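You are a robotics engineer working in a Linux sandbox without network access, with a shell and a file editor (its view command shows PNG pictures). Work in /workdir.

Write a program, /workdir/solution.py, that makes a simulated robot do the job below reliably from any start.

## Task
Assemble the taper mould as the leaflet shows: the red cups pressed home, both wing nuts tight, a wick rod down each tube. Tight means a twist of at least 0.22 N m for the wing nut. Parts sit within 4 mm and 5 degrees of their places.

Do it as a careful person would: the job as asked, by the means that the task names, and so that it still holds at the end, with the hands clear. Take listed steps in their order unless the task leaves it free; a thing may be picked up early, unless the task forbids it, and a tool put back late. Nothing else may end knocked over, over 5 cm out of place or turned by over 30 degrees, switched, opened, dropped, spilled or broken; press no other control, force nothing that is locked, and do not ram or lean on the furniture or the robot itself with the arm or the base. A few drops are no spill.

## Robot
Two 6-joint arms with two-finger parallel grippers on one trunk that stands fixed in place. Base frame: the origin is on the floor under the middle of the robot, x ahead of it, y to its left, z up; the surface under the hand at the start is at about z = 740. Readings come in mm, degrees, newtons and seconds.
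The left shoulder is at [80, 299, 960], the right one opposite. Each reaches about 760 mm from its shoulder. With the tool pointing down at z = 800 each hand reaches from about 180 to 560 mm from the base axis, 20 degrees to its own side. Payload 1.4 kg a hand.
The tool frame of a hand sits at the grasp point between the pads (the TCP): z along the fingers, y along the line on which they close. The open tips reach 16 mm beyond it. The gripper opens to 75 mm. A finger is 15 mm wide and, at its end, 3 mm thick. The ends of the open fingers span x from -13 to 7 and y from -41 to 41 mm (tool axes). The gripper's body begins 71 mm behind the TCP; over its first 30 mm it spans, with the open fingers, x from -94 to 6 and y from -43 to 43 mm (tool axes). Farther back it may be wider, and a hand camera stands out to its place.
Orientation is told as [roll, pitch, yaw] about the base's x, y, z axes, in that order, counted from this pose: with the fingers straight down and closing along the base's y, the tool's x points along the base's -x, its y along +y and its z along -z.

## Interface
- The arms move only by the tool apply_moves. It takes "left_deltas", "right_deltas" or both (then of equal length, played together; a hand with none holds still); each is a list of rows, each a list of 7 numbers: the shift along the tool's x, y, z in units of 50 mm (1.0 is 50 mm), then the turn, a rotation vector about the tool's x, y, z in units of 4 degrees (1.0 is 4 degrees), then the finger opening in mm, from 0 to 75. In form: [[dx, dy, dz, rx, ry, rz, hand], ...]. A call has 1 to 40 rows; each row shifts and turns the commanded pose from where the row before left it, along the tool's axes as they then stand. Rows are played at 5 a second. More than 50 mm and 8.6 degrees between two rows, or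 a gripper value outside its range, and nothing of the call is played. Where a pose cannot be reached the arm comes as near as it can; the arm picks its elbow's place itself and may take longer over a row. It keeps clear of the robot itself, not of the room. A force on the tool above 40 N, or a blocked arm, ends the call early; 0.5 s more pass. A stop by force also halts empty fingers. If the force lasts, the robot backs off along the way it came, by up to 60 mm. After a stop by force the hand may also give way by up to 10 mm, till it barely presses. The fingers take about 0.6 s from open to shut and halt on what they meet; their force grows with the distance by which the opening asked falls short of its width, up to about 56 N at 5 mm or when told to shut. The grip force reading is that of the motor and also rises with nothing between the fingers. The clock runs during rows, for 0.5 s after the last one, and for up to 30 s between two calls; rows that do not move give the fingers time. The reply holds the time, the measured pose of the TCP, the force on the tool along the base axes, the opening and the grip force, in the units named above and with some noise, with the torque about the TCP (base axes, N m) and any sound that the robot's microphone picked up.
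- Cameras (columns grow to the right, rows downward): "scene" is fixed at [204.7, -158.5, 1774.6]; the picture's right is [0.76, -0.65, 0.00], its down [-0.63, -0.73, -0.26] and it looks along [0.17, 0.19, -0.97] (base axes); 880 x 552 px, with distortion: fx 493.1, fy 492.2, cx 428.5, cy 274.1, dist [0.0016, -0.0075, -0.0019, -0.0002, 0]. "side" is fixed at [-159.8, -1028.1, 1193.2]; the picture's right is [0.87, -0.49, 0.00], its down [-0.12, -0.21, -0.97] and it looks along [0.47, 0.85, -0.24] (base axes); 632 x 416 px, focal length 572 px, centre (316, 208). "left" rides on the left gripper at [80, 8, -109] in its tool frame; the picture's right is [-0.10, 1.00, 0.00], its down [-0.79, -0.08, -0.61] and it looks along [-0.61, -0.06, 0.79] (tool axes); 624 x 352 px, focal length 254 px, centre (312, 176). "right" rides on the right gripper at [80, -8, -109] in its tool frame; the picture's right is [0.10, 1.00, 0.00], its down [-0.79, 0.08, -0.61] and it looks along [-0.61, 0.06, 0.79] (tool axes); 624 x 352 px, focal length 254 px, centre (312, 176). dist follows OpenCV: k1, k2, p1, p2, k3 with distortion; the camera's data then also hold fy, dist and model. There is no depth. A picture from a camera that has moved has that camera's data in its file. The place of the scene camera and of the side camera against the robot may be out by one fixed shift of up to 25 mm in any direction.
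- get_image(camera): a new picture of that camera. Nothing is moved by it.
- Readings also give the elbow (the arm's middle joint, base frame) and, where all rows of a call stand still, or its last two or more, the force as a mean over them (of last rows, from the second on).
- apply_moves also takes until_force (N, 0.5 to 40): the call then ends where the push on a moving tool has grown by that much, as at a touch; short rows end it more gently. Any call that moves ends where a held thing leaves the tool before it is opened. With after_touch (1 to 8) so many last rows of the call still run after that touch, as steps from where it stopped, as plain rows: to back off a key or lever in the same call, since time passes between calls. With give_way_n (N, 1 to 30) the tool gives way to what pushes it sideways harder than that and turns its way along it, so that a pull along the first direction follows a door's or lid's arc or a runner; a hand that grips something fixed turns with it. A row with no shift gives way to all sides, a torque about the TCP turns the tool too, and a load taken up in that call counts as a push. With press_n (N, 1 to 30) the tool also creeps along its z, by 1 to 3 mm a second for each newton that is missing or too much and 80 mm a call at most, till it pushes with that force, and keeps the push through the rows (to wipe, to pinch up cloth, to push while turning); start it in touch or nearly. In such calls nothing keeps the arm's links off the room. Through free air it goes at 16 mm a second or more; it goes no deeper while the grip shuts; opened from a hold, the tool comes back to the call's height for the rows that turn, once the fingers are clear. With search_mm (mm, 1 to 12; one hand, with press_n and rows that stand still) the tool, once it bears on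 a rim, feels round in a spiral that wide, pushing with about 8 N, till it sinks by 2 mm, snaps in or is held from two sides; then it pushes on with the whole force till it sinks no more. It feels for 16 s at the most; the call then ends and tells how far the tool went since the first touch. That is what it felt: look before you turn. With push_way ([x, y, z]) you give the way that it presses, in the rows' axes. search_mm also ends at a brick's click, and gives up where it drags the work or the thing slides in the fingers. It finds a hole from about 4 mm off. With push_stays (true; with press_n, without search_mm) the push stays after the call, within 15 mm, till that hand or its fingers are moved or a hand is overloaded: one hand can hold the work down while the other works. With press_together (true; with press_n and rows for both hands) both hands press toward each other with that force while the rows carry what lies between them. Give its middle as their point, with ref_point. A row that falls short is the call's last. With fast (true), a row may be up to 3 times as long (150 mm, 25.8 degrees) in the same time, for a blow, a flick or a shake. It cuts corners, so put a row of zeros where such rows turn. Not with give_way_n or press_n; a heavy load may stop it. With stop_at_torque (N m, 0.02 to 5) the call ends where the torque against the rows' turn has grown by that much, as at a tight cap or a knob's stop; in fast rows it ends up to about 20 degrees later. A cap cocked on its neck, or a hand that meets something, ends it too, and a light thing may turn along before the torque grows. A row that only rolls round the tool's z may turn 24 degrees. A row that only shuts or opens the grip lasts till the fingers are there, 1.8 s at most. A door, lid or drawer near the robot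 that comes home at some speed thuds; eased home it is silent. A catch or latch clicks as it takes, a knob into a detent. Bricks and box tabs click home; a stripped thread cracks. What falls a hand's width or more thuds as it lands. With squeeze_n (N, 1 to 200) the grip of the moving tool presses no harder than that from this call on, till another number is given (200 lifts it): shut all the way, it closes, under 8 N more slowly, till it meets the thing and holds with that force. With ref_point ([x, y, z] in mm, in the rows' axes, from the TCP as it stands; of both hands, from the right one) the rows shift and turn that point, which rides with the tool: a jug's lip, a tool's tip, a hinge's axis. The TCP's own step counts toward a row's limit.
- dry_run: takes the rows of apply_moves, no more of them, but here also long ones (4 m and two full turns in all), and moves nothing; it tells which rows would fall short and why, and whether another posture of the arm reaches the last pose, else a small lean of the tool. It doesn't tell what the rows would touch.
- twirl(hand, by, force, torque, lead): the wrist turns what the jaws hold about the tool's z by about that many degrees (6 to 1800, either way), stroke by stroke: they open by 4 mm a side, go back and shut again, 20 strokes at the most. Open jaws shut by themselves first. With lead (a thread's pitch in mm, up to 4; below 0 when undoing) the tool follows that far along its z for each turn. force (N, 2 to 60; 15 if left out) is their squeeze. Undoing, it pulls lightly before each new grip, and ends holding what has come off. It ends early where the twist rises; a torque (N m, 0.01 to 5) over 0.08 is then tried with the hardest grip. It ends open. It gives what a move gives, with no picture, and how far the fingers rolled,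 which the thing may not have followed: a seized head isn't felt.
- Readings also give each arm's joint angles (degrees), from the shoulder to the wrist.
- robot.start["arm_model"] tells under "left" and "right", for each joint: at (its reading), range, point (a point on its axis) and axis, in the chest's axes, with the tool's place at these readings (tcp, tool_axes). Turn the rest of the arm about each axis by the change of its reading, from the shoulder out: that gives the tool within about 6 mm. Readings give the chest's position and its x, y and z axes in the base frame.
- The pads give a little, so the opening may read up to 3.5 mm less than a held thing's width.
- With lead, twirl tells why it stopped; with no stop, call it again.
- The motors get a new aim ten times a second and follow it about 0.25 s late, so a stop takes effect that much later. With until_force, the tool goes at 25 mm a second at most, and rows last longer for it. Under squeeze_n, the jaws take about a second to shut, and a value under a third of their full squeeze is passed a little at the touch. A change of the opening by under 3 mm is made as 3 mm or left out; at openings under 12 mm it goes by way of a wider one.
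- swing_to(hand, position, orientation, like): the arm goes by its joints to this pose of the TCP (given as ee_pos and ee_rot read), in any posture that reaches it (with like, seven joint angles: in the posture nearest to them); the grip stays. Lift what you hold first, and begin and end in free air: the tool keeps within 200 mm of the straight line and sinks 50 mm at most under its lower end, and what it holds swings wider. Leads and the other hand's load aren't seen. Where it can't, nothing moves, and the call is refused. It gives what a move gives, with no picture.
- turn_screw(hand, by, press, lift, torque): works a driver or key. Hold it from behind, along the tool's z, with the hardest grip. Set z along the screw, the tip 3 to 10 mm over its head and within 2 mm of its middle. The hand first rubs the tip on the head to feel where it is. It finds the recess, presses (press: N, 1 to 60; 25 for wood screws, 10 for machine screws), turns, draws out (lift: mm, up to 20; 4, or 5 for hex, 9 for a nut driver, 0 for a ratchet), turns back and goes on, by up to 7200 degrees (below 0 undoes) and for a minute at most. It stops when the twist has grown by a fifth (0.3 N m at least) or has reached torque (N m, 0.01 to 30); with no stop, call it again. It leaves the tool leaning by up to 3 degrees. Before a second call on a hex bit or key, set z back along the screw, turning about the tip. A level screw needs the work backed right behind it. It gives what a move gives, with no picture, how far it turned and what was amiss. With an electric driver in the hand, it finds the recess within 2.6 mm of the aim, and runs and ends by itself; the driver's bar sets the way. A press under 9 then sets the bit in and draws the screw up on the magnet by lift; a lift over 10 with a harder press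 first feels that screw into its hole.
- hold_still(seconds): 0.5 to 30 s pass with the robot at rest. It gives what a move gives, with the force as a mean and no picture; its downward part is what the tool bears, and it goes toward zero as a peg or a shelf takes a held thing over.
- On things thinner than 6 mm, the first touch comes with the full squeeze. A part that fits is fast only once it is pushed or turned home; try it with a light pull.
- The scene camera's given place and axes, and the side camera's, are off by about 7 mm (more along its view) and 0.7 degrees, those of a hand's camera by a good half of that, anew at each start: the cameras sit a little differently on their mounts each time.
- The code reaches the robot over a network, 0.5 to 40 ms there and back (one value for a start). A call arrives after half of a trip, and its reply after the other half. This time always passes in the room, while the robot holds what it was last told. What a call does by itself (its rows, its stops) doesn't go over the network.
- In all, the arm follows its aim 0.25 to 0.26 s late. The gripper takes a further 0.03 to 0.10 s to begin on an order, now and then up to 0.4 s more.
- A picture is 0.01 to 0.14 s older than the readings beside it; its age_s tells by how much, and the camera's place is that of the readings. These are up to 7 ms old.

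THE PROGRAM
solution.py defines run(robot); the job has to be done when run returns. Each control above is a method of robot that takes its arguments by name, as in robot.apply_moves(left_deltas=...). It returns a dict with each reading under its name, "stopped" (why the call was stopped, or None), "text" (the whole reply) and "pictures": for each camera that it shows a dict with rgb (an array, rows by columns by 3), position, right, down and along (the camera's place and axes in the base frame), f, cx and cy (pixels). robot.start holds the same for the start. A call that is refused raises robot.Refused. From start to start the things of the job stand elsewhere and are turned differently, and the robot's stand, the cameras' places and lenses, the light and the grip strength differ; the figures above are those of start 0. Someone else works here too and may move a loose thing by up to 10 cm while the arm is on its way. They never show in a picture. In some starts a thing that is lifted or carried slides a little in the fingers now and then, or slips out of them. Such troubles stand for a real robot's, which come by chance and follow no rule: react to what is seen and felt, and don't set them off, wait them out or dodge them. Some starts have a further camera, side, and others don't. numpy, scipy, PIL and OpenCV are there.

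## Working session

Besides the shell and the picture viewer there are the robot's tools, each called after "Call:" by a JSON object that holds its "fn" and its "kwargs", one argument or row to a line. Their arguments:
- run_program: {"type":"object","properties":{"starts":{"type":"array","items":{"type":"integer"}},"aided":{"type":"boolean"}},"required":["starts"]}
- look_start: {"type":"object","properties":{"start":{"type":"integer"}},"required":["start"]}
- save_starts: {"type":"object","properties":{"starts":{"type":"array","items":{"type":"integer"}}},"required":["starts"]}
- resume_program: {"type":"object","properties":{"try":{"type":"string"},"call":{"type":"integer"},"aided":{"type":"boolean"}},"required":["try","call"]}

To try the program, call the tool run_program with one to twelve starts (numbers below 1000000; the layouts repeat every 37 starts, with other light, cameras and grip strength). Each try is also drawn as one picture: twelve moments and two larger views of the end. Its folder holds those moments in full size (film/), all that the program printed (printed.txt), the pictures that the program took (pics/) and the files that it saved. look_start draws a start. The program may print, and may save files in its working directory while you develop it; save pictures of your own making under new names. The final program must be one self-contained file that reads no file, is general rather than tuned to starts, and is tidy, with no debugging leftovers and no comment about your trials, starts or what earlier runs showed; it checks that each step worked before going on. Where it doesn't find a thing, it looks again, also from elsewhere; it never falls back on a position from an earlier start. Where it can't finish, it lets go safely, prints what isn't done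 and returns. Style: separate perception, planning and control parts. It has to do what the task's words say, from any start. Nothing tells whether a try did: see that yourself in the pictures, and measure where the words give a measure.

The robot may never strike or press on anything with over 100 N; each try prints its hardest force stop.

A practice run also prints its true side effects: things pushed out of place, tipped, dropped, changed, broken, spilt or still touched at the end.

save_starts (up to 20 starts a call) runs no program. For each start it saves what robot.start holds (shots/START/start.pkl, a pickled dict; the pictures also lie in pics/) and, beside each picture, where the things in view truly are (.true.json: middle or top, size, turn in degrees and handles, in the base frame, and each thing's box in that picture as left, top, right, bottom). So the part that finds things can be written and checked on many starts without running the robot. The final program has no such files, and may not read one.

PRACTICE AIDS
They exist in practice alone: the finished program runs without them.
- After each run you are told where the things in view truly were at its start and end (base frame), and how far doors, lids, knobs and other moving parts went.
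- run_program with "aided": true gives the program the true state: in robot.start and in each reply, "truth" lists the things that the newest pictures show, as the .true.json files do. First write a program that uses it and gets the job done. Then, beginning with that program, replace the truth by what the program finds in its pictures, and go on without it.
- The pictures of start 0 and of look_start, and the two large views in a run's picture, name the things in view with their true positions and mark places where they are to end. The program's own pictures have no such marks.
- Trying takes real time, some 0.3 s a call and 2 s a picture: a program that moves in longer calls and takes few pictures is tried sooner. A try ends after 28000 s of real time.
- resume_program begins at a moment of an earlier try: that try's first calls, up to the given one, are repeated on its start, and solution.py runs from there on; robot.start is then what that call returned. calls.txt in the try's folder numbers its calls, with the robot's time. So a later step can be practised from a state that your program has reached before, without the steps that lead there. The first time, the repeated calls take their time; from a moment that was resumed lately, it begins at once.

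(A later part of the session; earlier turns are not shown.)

```bash
cd /workdir/dev; cat src/g_workspace.py src/h_clearance.py
```

```text
# ======================================================================================================
# Perception: what is known of the table
# ======================================================================================================

SEATED = 0.6  # the share of its outline that a rod or a nut shows at least when it sits right
MOST_ROD_TURN = 3.5 * DEG
ON_THE_THREAD = np.outer(np.linspace(THREAD_END - THREAD_START, 0, 4), EZ)
ON_THE_RIM = 6.5 * heading(np.arange(8) * np.pi / 4) + 7.3 * EZ
COCKED = pose(about(EZ, np.arange(24) * 30 * DEG) @ about(EX, np.repeat([30, 50], 12) * DEG), 5 * EZ)


class Interrupted(Exception):
    """A step didn't go as planned."""


class Workspace:
    """The parts that lie about or sit in the mould, kept up to date from every picture."""

    def __init__(self, board, random):
        self.random, self.platform = random, carry(invert(board), PLATFORM)
        self.parts, self.held, self.leaflet, self.views, self.mat_colours = [], None, None, [], {}
        self.lost = {kind: MAT_TOP * EZ for kind in KINDS}  # where to begin a search that is due
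        self.sought = None  # the kind that is being searched for

    def loose(self, kind):
        return [part for part in self.parts if part.kind is kind and part.place is None]

    def mounted(self, kind):
        return {part.place: part for part in self.parts if part.kind is kind and part.place is not None}

    def slack(self):
        return [part for part in self.parts if part.slack]

    def free_places(self, kind):
        return [place for place in range(kind.count) if place not in self.mounted(kind)]

    def missing(self, kind):
        return sum(part.kind is kind and not part.doubtful for part in self.parts + [self.held] if part) < kind.count

    def lose(self, part):
        self.lost[part.kind] = part.middle
        if part in self.parts:
            self.parts.remove(part)

    def pieces(self, but=None):
        return [piece for part in self.parts if part is not but for piece in part.pieces]

    def pieces_in_mould(self):
        return [piece for part in self.parts if part.place is not None for piece in part.pieces]

    def screens(self, but=None):
        return np.r_[FIXED_SCREENS, bounds(self.pieces(but), -1)]

    def prepare(self, view, camera):
        """Readies a view for judging colours. Tells whether that worked."""
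        colour = mat_colour(view)
        view.mat_colour = self.mat_colours[camera] = self.mat_colours.get(camera) if colour is None else colour
        if view.mat_colour is not None and self.leaflet is None:
            self.leaflet = find_leaflet(view)
        view.hide((self.leaflet or []) + [self.platform], 4)
        return view.mat_colour is not None

    def disturb(self, part):
        """Forgets the pictures so far, as a part may have moved since."""
        self.views, part.views, part.sharp = [], [], False

    def take_in(self, view):
        """Drops the parts that a new view belies, and adds those that it shows besides."""
        self.views = self.views[-15:] + [view]
        for part in [part for part in self.parts if part.place is None]:
            share, quality = evidence(view, part, self.screens(part))
            if share > 0.5 and quality < 0.5 and outline_share(view, part, self.screens(part)) > 0.36:
                quality = 0.5
            closest = all(view.scale(part.middle) > 1.2 * other.scale(part.middle) for other in part.views)
            if share > 0.6 and quality < (0.5 if closest else 0.4 if view.scale(part.middle) > 1.1 else 0.15):
                self.lose(part)
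            elif share > 0.5 and quality > 0.4:
                self._add_view(part, view)
        self._find_mounted(view)
        self._consider(Part(PLATE, resting_plate()), view)
        for frame in standing_rods(view):
            self._consider(Part(ROD, frame), view)
        for kind in KINDS:
            if self._expects(kind) and (kind is not PLATE or kind is self.sought):
                self._seek(kind, view)
        for frame in standing_tubes(view):
            self._consider(Part(TUBE, frame), view)

    def _expects(self, kind):
        """Whether a further part of a kind may lie about. One that seems to be known may yet prove a mistake."""
        held = self.held is not None and self.held.kind is kind
        return self.missing(kind) if kind is PLATE else len(self.mounted(kind)) + held < kind.count

    def _seek(self, kind, view):
        tried, area = [], SEARCH_AREA if kind is self.sought else WORK_AREA
        for _ in range(10):
            known = self.pieces() + POSTS + [BASE, BLOCK] * (kind in (TUBE, PLATE))
            fresh = [pixel for pixel in blobs(view, kind, known, area) if all(norm(pixel - old) > 3 for old in tried)]
            if not fresh:
                return
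            tried.append(fresh[0])
            frame = search_pose(kind, [view], pos(view.camera), view.ray(fresh[0]), self.screens(), self.random)
            self._consider(Part(kind, frame), view)

    def _consider(self, part, view):
        if not self._expects(part.kind) or any(norm(other.middle - part.middle) < 20 for other in self.parts):
            return
        screens = self.screens()
        share, quality = evidence(view, part, screens)
        if part.kind is PLATE and share > 0.35:  # on its edge, it shows more by its outline than by its colour
            outline = outline_share(view, part, screens)
            quality = (outline > 0.3) * max(quality, min(2 * quality, outline + 0.1))
        if share > 0.35 and quality > 0.5:
            for other in self.views:
                share, quality = evidence(other, part, screens)
                if other is view or (share > 0.5 and quality > 0.4):
                    self._add_view(part, other)
            turn_top_up(part)
            self.parts.append(part)

    @staticmethod
    def _add_view(part, view):
        """Keeps the three views that tell most: close ones, and those from other sides."""
        left, part.views, part.sharp = part.views + [view], [], False
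        while left and len(part.views) < 3:
            def worth(candidate):
                apart = [angle_between(pos(candidate.camera) - part.middle, pos(kept.camera) - part.middle)
                         for kept in part.views]
                return candidate.scale(part.middle) * (0.4 + min(apart + [0.6]))
            part.views.append(left.pop(int(np.argmax([worth(candidate) for candidate in left]))))

    def _fit_seated(self, part, seats, views):
        """The best fit of a nut or a rod at any turn and at one of these offsets from its place."""
        screens, points = self.screens(part), pos(PLACES[part.kind][part.place]) + seats
        frames = pose(about(EZ, np.arange(0, 180, 5) * DEG)[:, None], points).reshape(-1, 4, 4)
        scores = sum(Patch(view, part.kind, part.middle, screens).scores(frames) for view in views)
        doubt = spread((0.6, 0.6, 1.5), (1, 1, 5))
        return fit_part(Part(part.kind, part.frame, views), frames[np.argsort(-scores)[:12]], doubt, screens)

    def _shown_in_place(self, part, view):
        """How much of a mounted part a view should show, and how well its colour and its outline do show there.

        Takes note of how a nut or a rod is turned, how high a nut stands, and how a cup or a rod has caught on a rim.
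        """
        screens = self.screens(part)
        if part.kind is CUP and not part.fast and view.shows(part.middle):
            seated = replace(part, frame=PLACES[CUP][part.place], views=[view])
            cocked = fit_part(seated, seated.frame @ COCKED, spread((3, 3, 1.5), 10), screens)
            part.frame = cocked.frame if cocked.share > outline_share(view, seated, screens) + 0.22 else seated.frame
        if part.kind in (NUT, ROD) and view.shows(part.middle):
            place, views = pos(PLACES[part.kind][part.place]), part.views[-2:] + [view]
            if part.kind is NUT:
                fit = self._fit_seated(part, ON_THE_THREAD, [view])
                place = np.r_[place[:2], np.clip(pos(fit.frame)[2], THREAD_END, THREAD_START)]
            else:
                fit, caught = (self._fit_seated(part, seats, views) for seats in (np.zeros((1, 3)), ON_THE_RIM))
                if caught.share > fit.share + 0.1:
                    fit, place = caught, pos(caught.frame)
                part.views, part.sharp = views, True
            part.frame = aligned(part.kind, pose(about(EZ, yaw_of(fit.frame)), place), part.frame)
        return *evidence(view, part, screens), outline_share(view, part, screens)

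    def confirm(self, part, view):
        """Checks in a view that a part sits in its place, and that the flag of a rod stands crosswise."""
        part.checked = False
        share, quality, outline = (0, 0, 0) if view is None else self._shown_in_place(part, view)
        if share > 0.3:
            if quality < 0.2 and outline < 0.3:
                self.lose(part)
                raise Interrupted(f"the {part.kind.name} isn't in its place")
            turned = part.kind is ROD and part.fast and abs(np.sin(yaw_of(part.frame))) > np.sin(MOST_ROD_TURN)
            caught = part.kind in (CUP, ROD) and norm(pos(part.frame) - pos(PLACES[part.kind][part.place])) > 3
            loose = part.kind is ROD or (part.kind is NUT and pos(part.frame)[2] > THREAD_START - 3)
            part.checked = not (turned or caught or (loose and outline < SEATED))
            part.doubts = 0 if part.checked else part.doubts + 1

    def _find_mounted(self, view):
        """Looks in their places for missing parts of the kind whose turn it is."""
        for kind in [kind for kind in ORDER if self.free_places(kind)][:1]:
            for place in self.free_places(kind):
                part = Part(kind, PLACES[kind][place], place=place, checked=True)
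                if (self.missing(kind) or kind is ROD) and view.shows(part.middle) and view.scale(part.middle) > 0.7:
                    share, quality, outline = self._shown_in_place(part, view)
                    if share > (0.3 if kind is PLATE else 0.55) and min(quality, outline) > 0.55:
                        self.parts.append(part)

    def sharpen(self, part):
        """Finds a loose part's pose as well as its views allow."""
        kind, screens, before = part.kind, self.screens(part), part.frame
        if part.sharp or not part.views or part not in self.parts:
            return
        if stands(part, ROD):
            starts, doubt = [pose(swing(axis_of(before), EZ) @ rot(before), pos(before))], spread(2, (0.2, 0.2, 10))
        else:
            starts = [before] if stands(part, TUBE) or kind is PLATE else self._likely_poses(part, screens)
            resting = unrest(kind, starts[0]) < {NUT: 0, ROD: 3.5, PLATE: 1.5}.get(kind, 9) * DEG
            starts = [lowered(kind, levelled(kind, starts[0]))] if resting else starts
            doubt = spread((3, 3, 0.3), (0.2, 0.2, 8)) if resting else spread((2, 2, 1.5), 8)
        if kind is TUBE and not stands(part, TUBE):
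            starts = [fit_lying_tube(part, starts + [before], screens)]
        fit = fit_part(part, [aligned(kind, start, before) for start in starts], doubt, screens)
        part.frame, part.sharp, part.clarity = aligned(kind, fit.frame, before), True, fit.found / max(fit.sought, 30)
        if kind is CUP:
            turn_top_up(part)
        self.parts = [other for other in self.parts
                      if other is part or other not in self.loose(kind) or other.overlap(part) < 0.3]

    def refit_plate(self, plate, views):
        """Finds from these views how the guide plate lies or leans. Drops it if they don't bear it out."""
        plate.views = views
        fit = fit_fallen_plate(plate, self.screens(plate))
        plate.frame, plate.sharp, plate.clarity = fit.frame, False, fit.share
        self.parts = [part for part in self.parts if part.kind is not PLATE] + [plate] * (fit.share > 0.3)

    def clearest(self, kind):
        """The loose parts of a kind, their poses sharpened. Of too many, the least clear ones are left out."""
        for part in self.loose(kind):
            self.sharpen(part)
        return sorted(self.loose(kind), key=lambda part: -part.clarity)[:len(self.free_places(kind))]

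    def _likely_poses(self, part, screens):
        """The pose that suits the colours best; for a nut, also the best one for each way that it can rest."""
        eye = pos(part.views[0].camera)
        return [search_pose(part.kind, part.views, eye, part.middle - eye, screens, self.random, rests)
                for rests in [None] + [NUT.rests[:1], NUT.rests[1:2], NUT.rests[2:]] * (part.kind is NUT)]
# ======================================================================================================
# Planning: reach, clearance and routes
# ======================================================================================================

TABLE = corners((-260, -900, 700), (700, 900, TABLE_TOP))
FLOORS = [TABLE, BOARD, BASE, BLOCK + 3 * EZ] + RESTS  # the fingers go down with a cup as it is pressed home
FIXTURES = [RACK] + POSTS + [cylinder(radius, MAT_TOP, top, (x, y), 8) for x, y, radius, top in PEGS]
LEAST_GAP, SAFE_GAP, GOOD_GAP, TRAVEL_GAP = 0.5, 3.0, 9.0, 14.0
LEAST_BEND, SAFE_BEND = 13 * DEG, 22 * DEG
LAST_RESORT = 30.0  # the cost of going below a safe gap or a safe bend of the elbow
FINGERTIP_BALL = 5.0  # only the balls of the fingertips are smaller than this


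class Obstacles:
    """Convex pieces to keep clear of. The fingertips may come closer to the floors than to the others."""

    def __init__(self, pieces, floors=FLOORS):
        self.pieces = [(piece.min(0), piece.max(0), faces(piece).astype(np.float32), is_floor)
                       for group, is_floor in ((pieces, False), (floors, True)) for piece in group]

    def gaps(self, balls, at_work=False):
        """The least gap, up to a little over the one for travel, for each set of balls (x, y, z, radius)."""
        flat, far = balls.reshape(-1, 4).astype(np.float32), TRAVEL_GAP + 1
        gaps = np.full(len(flat), far, np.float32)
        lows, highs = (np.ascontiguousarray(flat[:, :3].T + sign * (flat[:, 3] + far)) for sign in (-1, 1))
        low_most, high_most = lows.min(1, initial=np.inf), highs.max(1, initial=-np.inf)
        for low, high, planes, is_floor in self.pieces:
            if (low < high_most).all() and (high > low_most).all():
                near = np.flatnonzero((lows[2] < high[2]) & (lows[1] < high[1]) & (highs[1] > low[1]))
                near = near[(lows[0, near] < high[0]) & (highs[0, near] > low[0])]
                heights = (planes[:, :3] @ flat[near, :3].T + planes[:, 3:]).max(0) - flat[near, 3]
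                if is_floor and at_work:
                    heights = np.where(flat[near, 3] < FINGERTIP_BALL, 5 + 4 * heights, heights)
                gaps[near] = np.minimum(gaps[near], heights)
        return gaps.reshape(balls.shape[:-1]).min(-1)


def column(piece):
    """A piece with all that lies under it."""
    return np.r_[piece, piece * (1, 1, 0) + TABLE_TOP * EZ]


def hand_balls():
    """Balls that fill the shut hand, and for each the side to which it moves as the hand opens."""
    levels, balls = np.array(FINGER_LEVELS[::-1]), []
    for z in (14.7, 10, 4, -3, -11, -21, -33, -47, -62):
        back, radius = np.interp(z, levels[:, 0], levels[:, 1]), np.interp(z, levels[:, 0], levels[:, 2]) / 2
        for x in np.linspace(back + radius, FINGER_FRONT - radius, int((FINGER_FRONT - back) / (2 * radius + 4)) + 2):
            balls += [(x, side * radius, z, radius + 0.02 * (14.7 - z), side) for side in (1, -1)]
    balls += [(x, y, -84, 19, 0) for x in (-80, -56, -32, -8) for y in (-29, 0, 29)]
    balls += [(-44, 0, z, 36, 0) for z in (-115, -145)] + [(x, 0, -117, 12, 0) for x in (5, 25, 45, 65)]
    return np.array(balls + [(87, y, -119, 24, 0) for y in (-6, 6)])


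HAND_BALLS = hand_balls()


def arm_balls(model, true_joints, opening, load=np.zeros((0, 3))):
    """Balls that fill the hand, the wrist and the forearm in these postures, with a load's points."""
    points, axes, tool = chain(true_joints)
    hand = HAND_BALLS[:, :3] + np.asarray(opening)[..., None, None] / 2 * HAND_BALLS[:, 4:] * EY
    elbow, pitch, lean = points[..., 2, :], points[..., 3, :], points[..., 4, :]
    links = [lean, lean + 60 * axes[..., 4, :], pitch, 0.75 * pitch + 0.25 * elbow, 0.5 * pitch + 0.5 * elbow]
    centres = np.concatenate([carry(tool, hand), np.stack(links, -2), carry(tool, load)], -2)
    radii = np.r_[HAND_BALLS[:, 3], 40, 40, 42, 36, 36, np.zeros(len(load))]
    return np.concatenate([carry(model.shoulder(), centres), radii[:, None] + 0 * centres[..., :1]], -1)


def strain(postures):
    """A cost for postures, as read and as they truly are, near the ends of the arm's reach; infinite beyond them."""
    margin = np.minimum(postures - JOINT_LOW, JOINT_HIGH - postures).min((0, -1))
    margin = np.minimum(margin - 3 * DEG, 70 * DEG - abs(postures[0, ..., 4]))
    bend = postures[..., 2].min(0) + np.pi / 2
    costs = np.maximum(1 - np.minimum(margin, bend - SAFE_BEND) / (12 * DEG), 0) ** 2 + LAST_RESORT * (bend < SAFE_BEND)
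    return np.where((margin > 0) & (bend > LEAST_BEND), costs, np.inf)


def crowding(gaps):
    costs = 2 * np.maximum((GOOD_GAP - gaps) / (GOOD_GAP - SAFE_GAP), 0) ** 2 + LAST_RESORT * (gaps < SAFE_GAP)
    return np.where(gaps > LEAST_GAP, costs, np.inf)


def slant(tools):
    return angle_between(axis_of(tools), -EZ)


def raised(model, joints, heights=0.0):
    """The joint readings with the hand so much higher, or as near to that as the arm gets."""
    tools = shifted(model.tool(joints), np.asarray(heights)[..., None] * EZ)
    for _ in range(3):
        lifted, _, stretch = model.solve(tools, 1)
        lack = np.maximum((UPPER_ARM + FOREARM) * (1 - np.cos(SAFE_BEND / 2)) - stretch, 0)
        tools = shifted(tools, -1.1 * lack[..., None] * heading(lifted[..., 0]))
    lifted = np.clip(model.solve(tools)[0], JOINT_LOW + 2 * DEG, JOINT_HIGH - 2 * DEG)
    lifted[..., 4:] = joints[..., 4:]
    return lifted


def upper_hull(heights):
    """The lowest arch that passes over all these evenly spaced heights."""
    first, last, between = np.ix_(*[np.arange(len(heights))] * 3)
    chords = heights[first] + (heights[last] - heights[first]) * (between - first) / np.maximum(last - first, 1)
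    return np.where((first <= between) & (between <= last), chords, 0).max((0, 1))


def route(model, start, goal, opening, load, obstacles):
    """Joint readings that lead from one posture to another in an arch over everything."""
    count = int(np.clip(abs(goal - start).max() / (2.5 * DEG), 3, 48))
    direct, heights = np.linspace(start, goal, count), np.arange(0, 260, 12.0)
    postures = model.true_joints(raised(model, direct[:, None], heights))
    gaps = obstacles.gaps(arm_balls(model, postures, opening, load))
    tight = gaps < np.minimum(TRAVEL_GAP, gaps.max(1, keepdims=True))
    needed = np.minimum((tight * (heights + heights[1])).max(1), heights[-1])
    arch = upper_hull(np.maximum(needed, np.maximum(np.r_[needed[1:], 0], np.r_[0, needed[:-1]])))
    climb, sink = np.arange(0, arch[0], 10), np.arange(0, arch[-1], 10)[::-1]
    stations = np.r_[0 * climb, np.arange(count), 0 * sink - 1].astype(int)
    return raised(model, direct[stations], np.r_[climb, arch, sink])[1:]
```

```bash
cd /workdir/dev; cat src/n_hand.py
```

```text
# ======================================================================================================
# Control: handling parts
# ======================================================================================================

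SQUEEZE = {CUP: 5, TUBE: 40, PLATE: 45, NUT: 25, ROD: 20}
# A part is lowered in stages: the height over its place that is aimed at, and the one that shows that it is past a rim.
STAGES = {CUP: ((0, 5),), TUBE: ((-3, 3),), PLATE: ((15, 20), (-3, 3.5)), NUT: ((-2, 5),),
          ROD: ((88, 93), (-3, 3 + ROD_FALL))}
STIRS = (0, 2.0, 3.0, 4.5, 6.0)
HOPS = np.r_[np.zeros((1, 3)), 1.5 * heading(np.arange(3) * 120 * DEG)]  # where a tube is tried, one after the other
CUP_DEPTH = 12.0
PUSHES = (22, 28, 33, 38, 43)  # N, as reckoned from the joints' stiffness
SLID = {CUP: 6.0, TUBE: 4.5, PLATE: 3.0, NUT: 1.0, ROD: 5.0}  # the least shift in the fingers that a picture can tell
TUBE_SLIDE = 30.0  # how far a tube may slide along its length in the fingers
HOPELESS = 5  # the number of failures at which a grip is given up
FINGERTIPS = (0, 0, 10)
PARKED = np.array([65, -10, 0, 0, 0, 0]) * DEG


class Hand:
    """An arm at work: it travels, looks, takes parts and puts them down."""

    def __init__(self, arm, workspace, planner):
        self.arm, self.workspace, self.planner = arm, workspace, planner
        self.part = self.grip = self.place = None
        self.parked, self.failures = False, 0

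    def slide(self, goal, speed=10.0):
        check(self.arm.follow(self.arm.line(goal), speed))

    def rise(self, height, speed=12.0):
        self.slide(shifted(self.arm.tool, height * EZ), speed)

    @property
    def leeway(self):
        """How far the held part may stick out beyond where it is thought to be."""
        return TUBE_SLIDE * (self.part.kind is TUBE)

    def load(self):
        """The points that the held part may take up, in the tool's frame."""
        if not self.part:
            return np.zeros((0, 3))
        points = self.part.kind.wires
        return carry(invert(self.grip), points * (1, 1, 1 + self.leeway / abs(points[:, 2]).max()))

    def travel(self, joints, opening=None):
        arm = self.arm
        if not arm.command_known or (arm.rows_played > MOST_ROWS and not self.part):
            arm.anchor()
        width = max(arm.width, opening or 0)
        path = route(arm.model, arm.joints, joints, width, self.load(), self.planner.obstacles())
        self.parked = False
        check(arm.follow(path, 26 if self.part else 34, opening))

    def hover(self, tool, height, opening=None):
        self.travel(raised(self.arm.model, self.arm.model.solve(tool)[0], height), opening)

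    def park(self):
        if not self.parked:
            self.travel(PARKED * (SIDES[self.arm.side], 1, 1, 1, 1, 1))
            self.parked = True

    def observe(self):
        """Takes a picture and learns from it where the arm, what it holds and the other parts are."""
        arm = self.arm
        for _ in range(2):
            view = arm.picture()
            if self.part:
                self.follow_part(view)
                view.hide([carry(arm.tool @ invert(self.grip), piece) for piece in self.part.kind.pieces], 8)
            unhidden = view.free.copy()
            view.hide(self.workspace.pieces_in_mould(), 1)
            if arm.locate(view) and self.workspace.prepare(view, arm.side):
                self.workspace.take_in(view)
                view = copy.copy(view)
                view.free = unhidden
                return view
            check(arm.rest(2))
        return None

    def follow_part(self, view):
        """Takes note if a view shows that the held part has moved in the fingers."""
        kind, frame = self.part.kind, invert(self.grip)
        if self.arm.width < 0.6 * widths(kind, self.grip) - 2:
            self.failures += 1
        fit = fit_held(view, self.arm.model.seat(), kind, frame, self.arm.width)
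        if fit.share > 0.55 and norm(carry(fit.frame, kind.vertices) - carry(frame, kind.vertices)).max() > SLID[kind]:
            self.grip = invert(fit.frame)

    def watch(self):
        """Looks, and gives up the move under way if the held part has shifted too much for its plan."""
        grip = self.grip
        self.observe()
        change = difference(self.grip, grip)
        if norm(change[:3]) > 8 + self.leeway or norm(change[3:]) > 8 * DEG:
            raise Interrupted(f"the {self.part.kind.name} has shifted in the fingers")

    def hold(self, part, grip):
        self.part = self.workspace.held = part
        self.grip, self.failures = grip, 0

    def listen(self):
        """A pop tells that a tube has drawn its cup out of the socket."""
        if self.arm.heard("pop"):
            for place, cup in self.workspace.mounted(CUP).items():
                cup.fast &= self.place not in (place, None)

    def recover(self):
        """Gets back into free air after a move that went wrong."""
        arm = self.arm
        arm.rest(5)
        self.failures += 1
        if self.part and arm.width < 1.2:
            self.part.frame = arm.tool @ invert(self.grip)
            self.workspace.disturb(self.part)
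            self.workspace.lose(self.part)
            self.hold(None, None)
        if not self.part and arm.opening < arm.width - 1:
            arm.rest(opening=arm.width + 2 * RELEASE_ROOM)
        arm.follow(arm.line(shifted(arm.tool, 35 * EZ)), 12)
        self.listen()

    def shut(self, squeeze):
        """Shuts the fingers and gives their opening. A part that shifts between them may stop the first try."""
        if self.arm.rest(opening=0, squeeze_n=squeeze):
            check(self.arm.rest(4))
        return self.arm.width

    def grasp(self, plan):
        arm, part = self.arm, plan.part
        for height in (75.0, 28.0)[part.place is not None:]:
            self.hover(plan.tool, height, plan.opening)
            before, view = part.frame, self.observe()
            if part.place is not None:
                self.workspace.confirm(part, view)
            plan = self.planner.revised(plan, before)
        low = part.place is None and tip_clearance(plan.tool, plan.opening) < 2.5
        arm.settle(shifted(plan.tool, (9 if part.kind is NUT else 16) * EZ), FINGERTIPS, tolerance=1.0, tries=3)
        self.workspace.disturb(part)
        arm.sink(shifted(plan.tool, -(4 if low else 0 if stands(part, ROD) else 1) * EZ), FINGERTIPS, step=3.0)
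        width = self.shut(SQUEEZE[part.kind])
        as_meant = -(10 if part.kind is CUP else 5) < width - widths(part.kind, plan.grip) < 4 and width > 1.2
        somehow = part.kind in (NUT, ROD) and not stands(part, ROD) and width > 6
        if not (as_meant or somehow):
            arm.rest(opening=plan.opening)
            part.checked = False
            if part.place is None:
                self.workspace.lose(part)
            raise Interrupted(f"the fingers shut to {width} mm on the {part.kind.name}")
        self.workspace.parts.remove(part)
        self.hold(part, displaced(plan.grip, plan.tool, arm.tool))
        self.place, part.place, self.failures = part.place, None, 0 if as_meant else HOPELESS

    def take(self, plan):
        self.grasp(plan)
        self.observe()
        self.rise(lift_height(self.part))

    def let_go(self, place=None):
        arm, part = self.arm, self.part
        part.frame, part.views, part.place = arm.tool @ invert(self.grip), [], place
        part.checked, part.doubts = False, 0
        check(arm.rest(opening=max(widths(part.kind, self.grip), arm.width) + 2 * RELEASE_ROOM))
        self.workspace.parts.append(part)
        self.hold(None, None)
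        return part

    def put_down(self, plan):
        self.hover(plan.goal @ self.grip, lift_height(Part(self.part.kind, plan.goal)))
        self.watch()
        self.arm.settle(shifted(plan.goal, 10 * EZ) @ self.grip, tolerance=1.5, tries=1)
        self.arm.sink(shifted(plan.goal, -2.5 * EZ) @ self.grip)
        self.planner.used_rests.append(plan.goal)
        part = self.let_go()
        self.workspace.disturb(part)
        part.frame = lowered(part.kind, levelled(part.kind, part.frame))
        self.rise(30)

    def foot(self):
        """The middle of the held part's lower end, in the tool's frame."""
        return carry(invert(self.grip), self.part.kind.vertices[:, 2].min() * EZ)

    def aim(self, goal):
        """Brings the held part right above its place."""
        arm, height = self.arm, ENTRY[self.part.kind]
        self.hover(goal @ self.grip, height + 6 + self.leeway)
        self.watch()
        if self.leeway:
            self.slide(shifted(goal, (height + 4) * EZ) @ self.grip)
        for _ in range(2):
            arm.settle(shifted(goal, height * EZ) @ self.grip, self.foot())
            self.watch()
            if arm.miss(shifted(goal, height * EZ) @ self.grip, self.foot()) < 1.0:
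                break

    def height_over(self, goal):
        """How much of the way down to a pose the held part still has to go, at its highest corner."""
        ends = self.part.kind.vertices * (1, 1, 0) * (self.part.kind is PLATE)
        return (carry(self.arm.tool @ invert(self.grip), ends) - carry(goal, ends))[:, 2].max()

    def stir(self, goal, radius):
        """Rubs the held part round on the rim that it bears on, so that it drops in."""
        angles = np.linspace(0, 3 * np.pi, 32)
        radii = radius * np.interp(angles, np.array([0, 0.4, 2.4, 3]) * np.pi, [0, 1, 1, 0])
        steps = np.zeros((len(angles), 6))
        steps[:, :3] = radii[:, None] * heading(angles) + (self.height_over(goal) - 0.7) * EZ
        steps[:, 5] = (self.part.kind is PLATE) * radii * np.sin(2.5 * angles) / STUDS[1]
        self.arm.creep(nudged(goal, steps) @ self.grip, self.foot(), weight=1.6)

    def centre_flag(self, goal):
        """Brings the held rod's flag right over its tube, since one that slides in off the middle turns."""
        tool = shifted(goal, 11 * EZ) @ self.grip
        self.arm.sink(tool, self.foot(), 8.0)
        self.arm.settle(tool, FINGERTIPS, tolerance=1.0, tries=2)

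    def draw_back(self):
        """Lifts the held rod till the fingertips are out of its tube, where they would jam as they open."""
        for _ in range(4):
            lack = TUBE_TOP + 0.5 - carry(self.arm.tool, FINGER_PAD)[:, 2].min()
            if lack > 0:
                self.arm.creep(shifted(self.arm.tool, (lack + 1) * EZ)[None], FINGERTIPS)

    def stir_in(self, goal):
        """Lowers the held part into its place, and feels for the way wherever it sticks. Tells whether that worked."""
        kind = self.part.kind
        for depth, limit in STAGES[kind]:
            if kind is ROD and depth < 0:
                self.centre_flag(goal)
            for radius in STIRS:
                if radius:
                    self.stir(goal, radius)
                self.arm.sink(shifted(goal, depth * EZ) @ self.grip, self.foot(), 4.0 if kind is ROD else 2.0)
                if self.height_over(goal) > limit and radius > 2 and kind is CUP:
                    check(self.arm.push(2.5 * radius, self.foot()))
                if self.height_over(goal) < limit:
                    break
            else:
                return False
        return True

    def twist_down(self, goal, limit, weight):
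        """Twists the held tube to and fro under a light weight, unless it is within this height of its place already.

        Tells whether it is then.
        """
        if self.height_over(goal) > limit:
            steps = np.zeros((13, 6))
            steps[:, 2], steps[:, 5] = self.height_over(goal) - 1.5, 8 * DEG * np.sin(np.arange(13) * np.pi / 3)
            self.arm.creep(nudged(goal, steps) @ self.grip, self.foot(), weight)
        return self.height_over(goal) < limit

    def hop_in(self, goal):
        """Dips the held tube into its cup, and lifts it again where it meets the rim. Tells whether it went in.

        It is never forced, since it would wedge in the cup or swing in the fingers. Where it meets the rim or the
        bottom early, it sticks out of the fingers farther than was thought.
        """
        (depth, limit), = STAGES[TUBE]
        for aim in shifted(goal, HOPS):
            self.arm.dip(shifted(aim, CUP_DEPTH * EZ) @ self.grip, self.foot(), 6.0)
            entered = self.twist_down(aim, CUP_DEPTH - 2.7, 0.5)
            if entered:
                self.arm.sink(shifted(aim, depth * EZ) @ self.grip, self.foot(), 2.0)
                if self.twist_down(aim, limit, 2.0):
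                    return True
            self.grip = shifted(self.grip, max(self.height_over(aim) - (0 if entered else CUP_DEPTH), 0) * EZ)
            self.slide(shifted(aim, ENTRY[TUBE] * EZ) @ self.grip)
            self.watch()
        self.failures = HOPELESS
        return False

    def lower_in(self, goal):
        kind = self.part.kind
        if not (self.hop_in if kind is TUBE else self.stir_in)(goal):
            raise Interrupted(f"the {kind.name} doesn't go in")
        self.observe()
        askew = angle_between(axis_of(self.arm.tool @ invert(self.grip)), EZ) > 12 * DEG
        if askew or (kind is not TUBE and self.height_over(goal) > STAGES[kind][-1][1] + 1.5):
            raise Interrupted(f"the {kind.name} has given way in the fingers")

    def press_home(self, cup):
        """Pushes the held cup, or the tube in it, down with growing force till the cup snaps in."""
        self.shut(45)
        for force in PUSHES:
            stopped = cup.fast or self.arm.push(force, self.foot(), aslant=0.3)
            cup.fast |= self.arm.heard("snap")
            if stopped:
                break

    def holds_back(self, goal):
        """Whether the held part stays in its place under a light pull."""
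        self.arm.creep(shifted(goal, np.array([[2], [4], [6], [8]]) * EZ) @ self.grip, self.foot())
        height = self.height_over(goal)
        self.arm.sink(goal @ self.grip, self.foot())
        return height < 3.5

    def leave(self, goal, place):
        """Lets go of a part that is in its place, and checks that it stays there."""
        part = self.let_go(place)
        part.frame = goal
        self.rise(30)
        self.listen()
        self.workspace.confirm(part, self.observe())

    def insert(self, plan):
        self.place = plan.place
        self.aim(plan.goal)
        self.arm.heard("snap")
        self.lower_in(plan.goal)
        self.listen()
        if self.part.kind in (CUP, TUBE):
            cup = self.workspace.mounted(CUP)[plan.place] if self.part.kind is TUBE else self.part
            cup.fast |= self.arm.heard("snap")
            if not cup.fast and slant(self.arm.tool) < 35 * DEG:
                self.press_home(cup)
        if self.part.kind is ROD:
            self.draw_back()
            self.part.fast = plan.for_good
        self.planner.used_rests = []
        self.leave(plan.goal, plan.place)

    def press(self, plan, cup):
        """Grips a cup that sits in its socket, or the tube in it, and presses it home.

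        One that doesn't snap under the hardest push may have been home already.
        """
        goal, place = plan.part.frame, cup.place
        self.grasp(plan)
        self.press_home(cup)
        cup.fast = cup.fast or (self.height_over(goal) < 2.5 and (self.part is not cup or self.holds_back(goal)))
        if not cup.fast:
            raise Interrupted("the cup doesn't go home")
        self.leave(goal, place)
```

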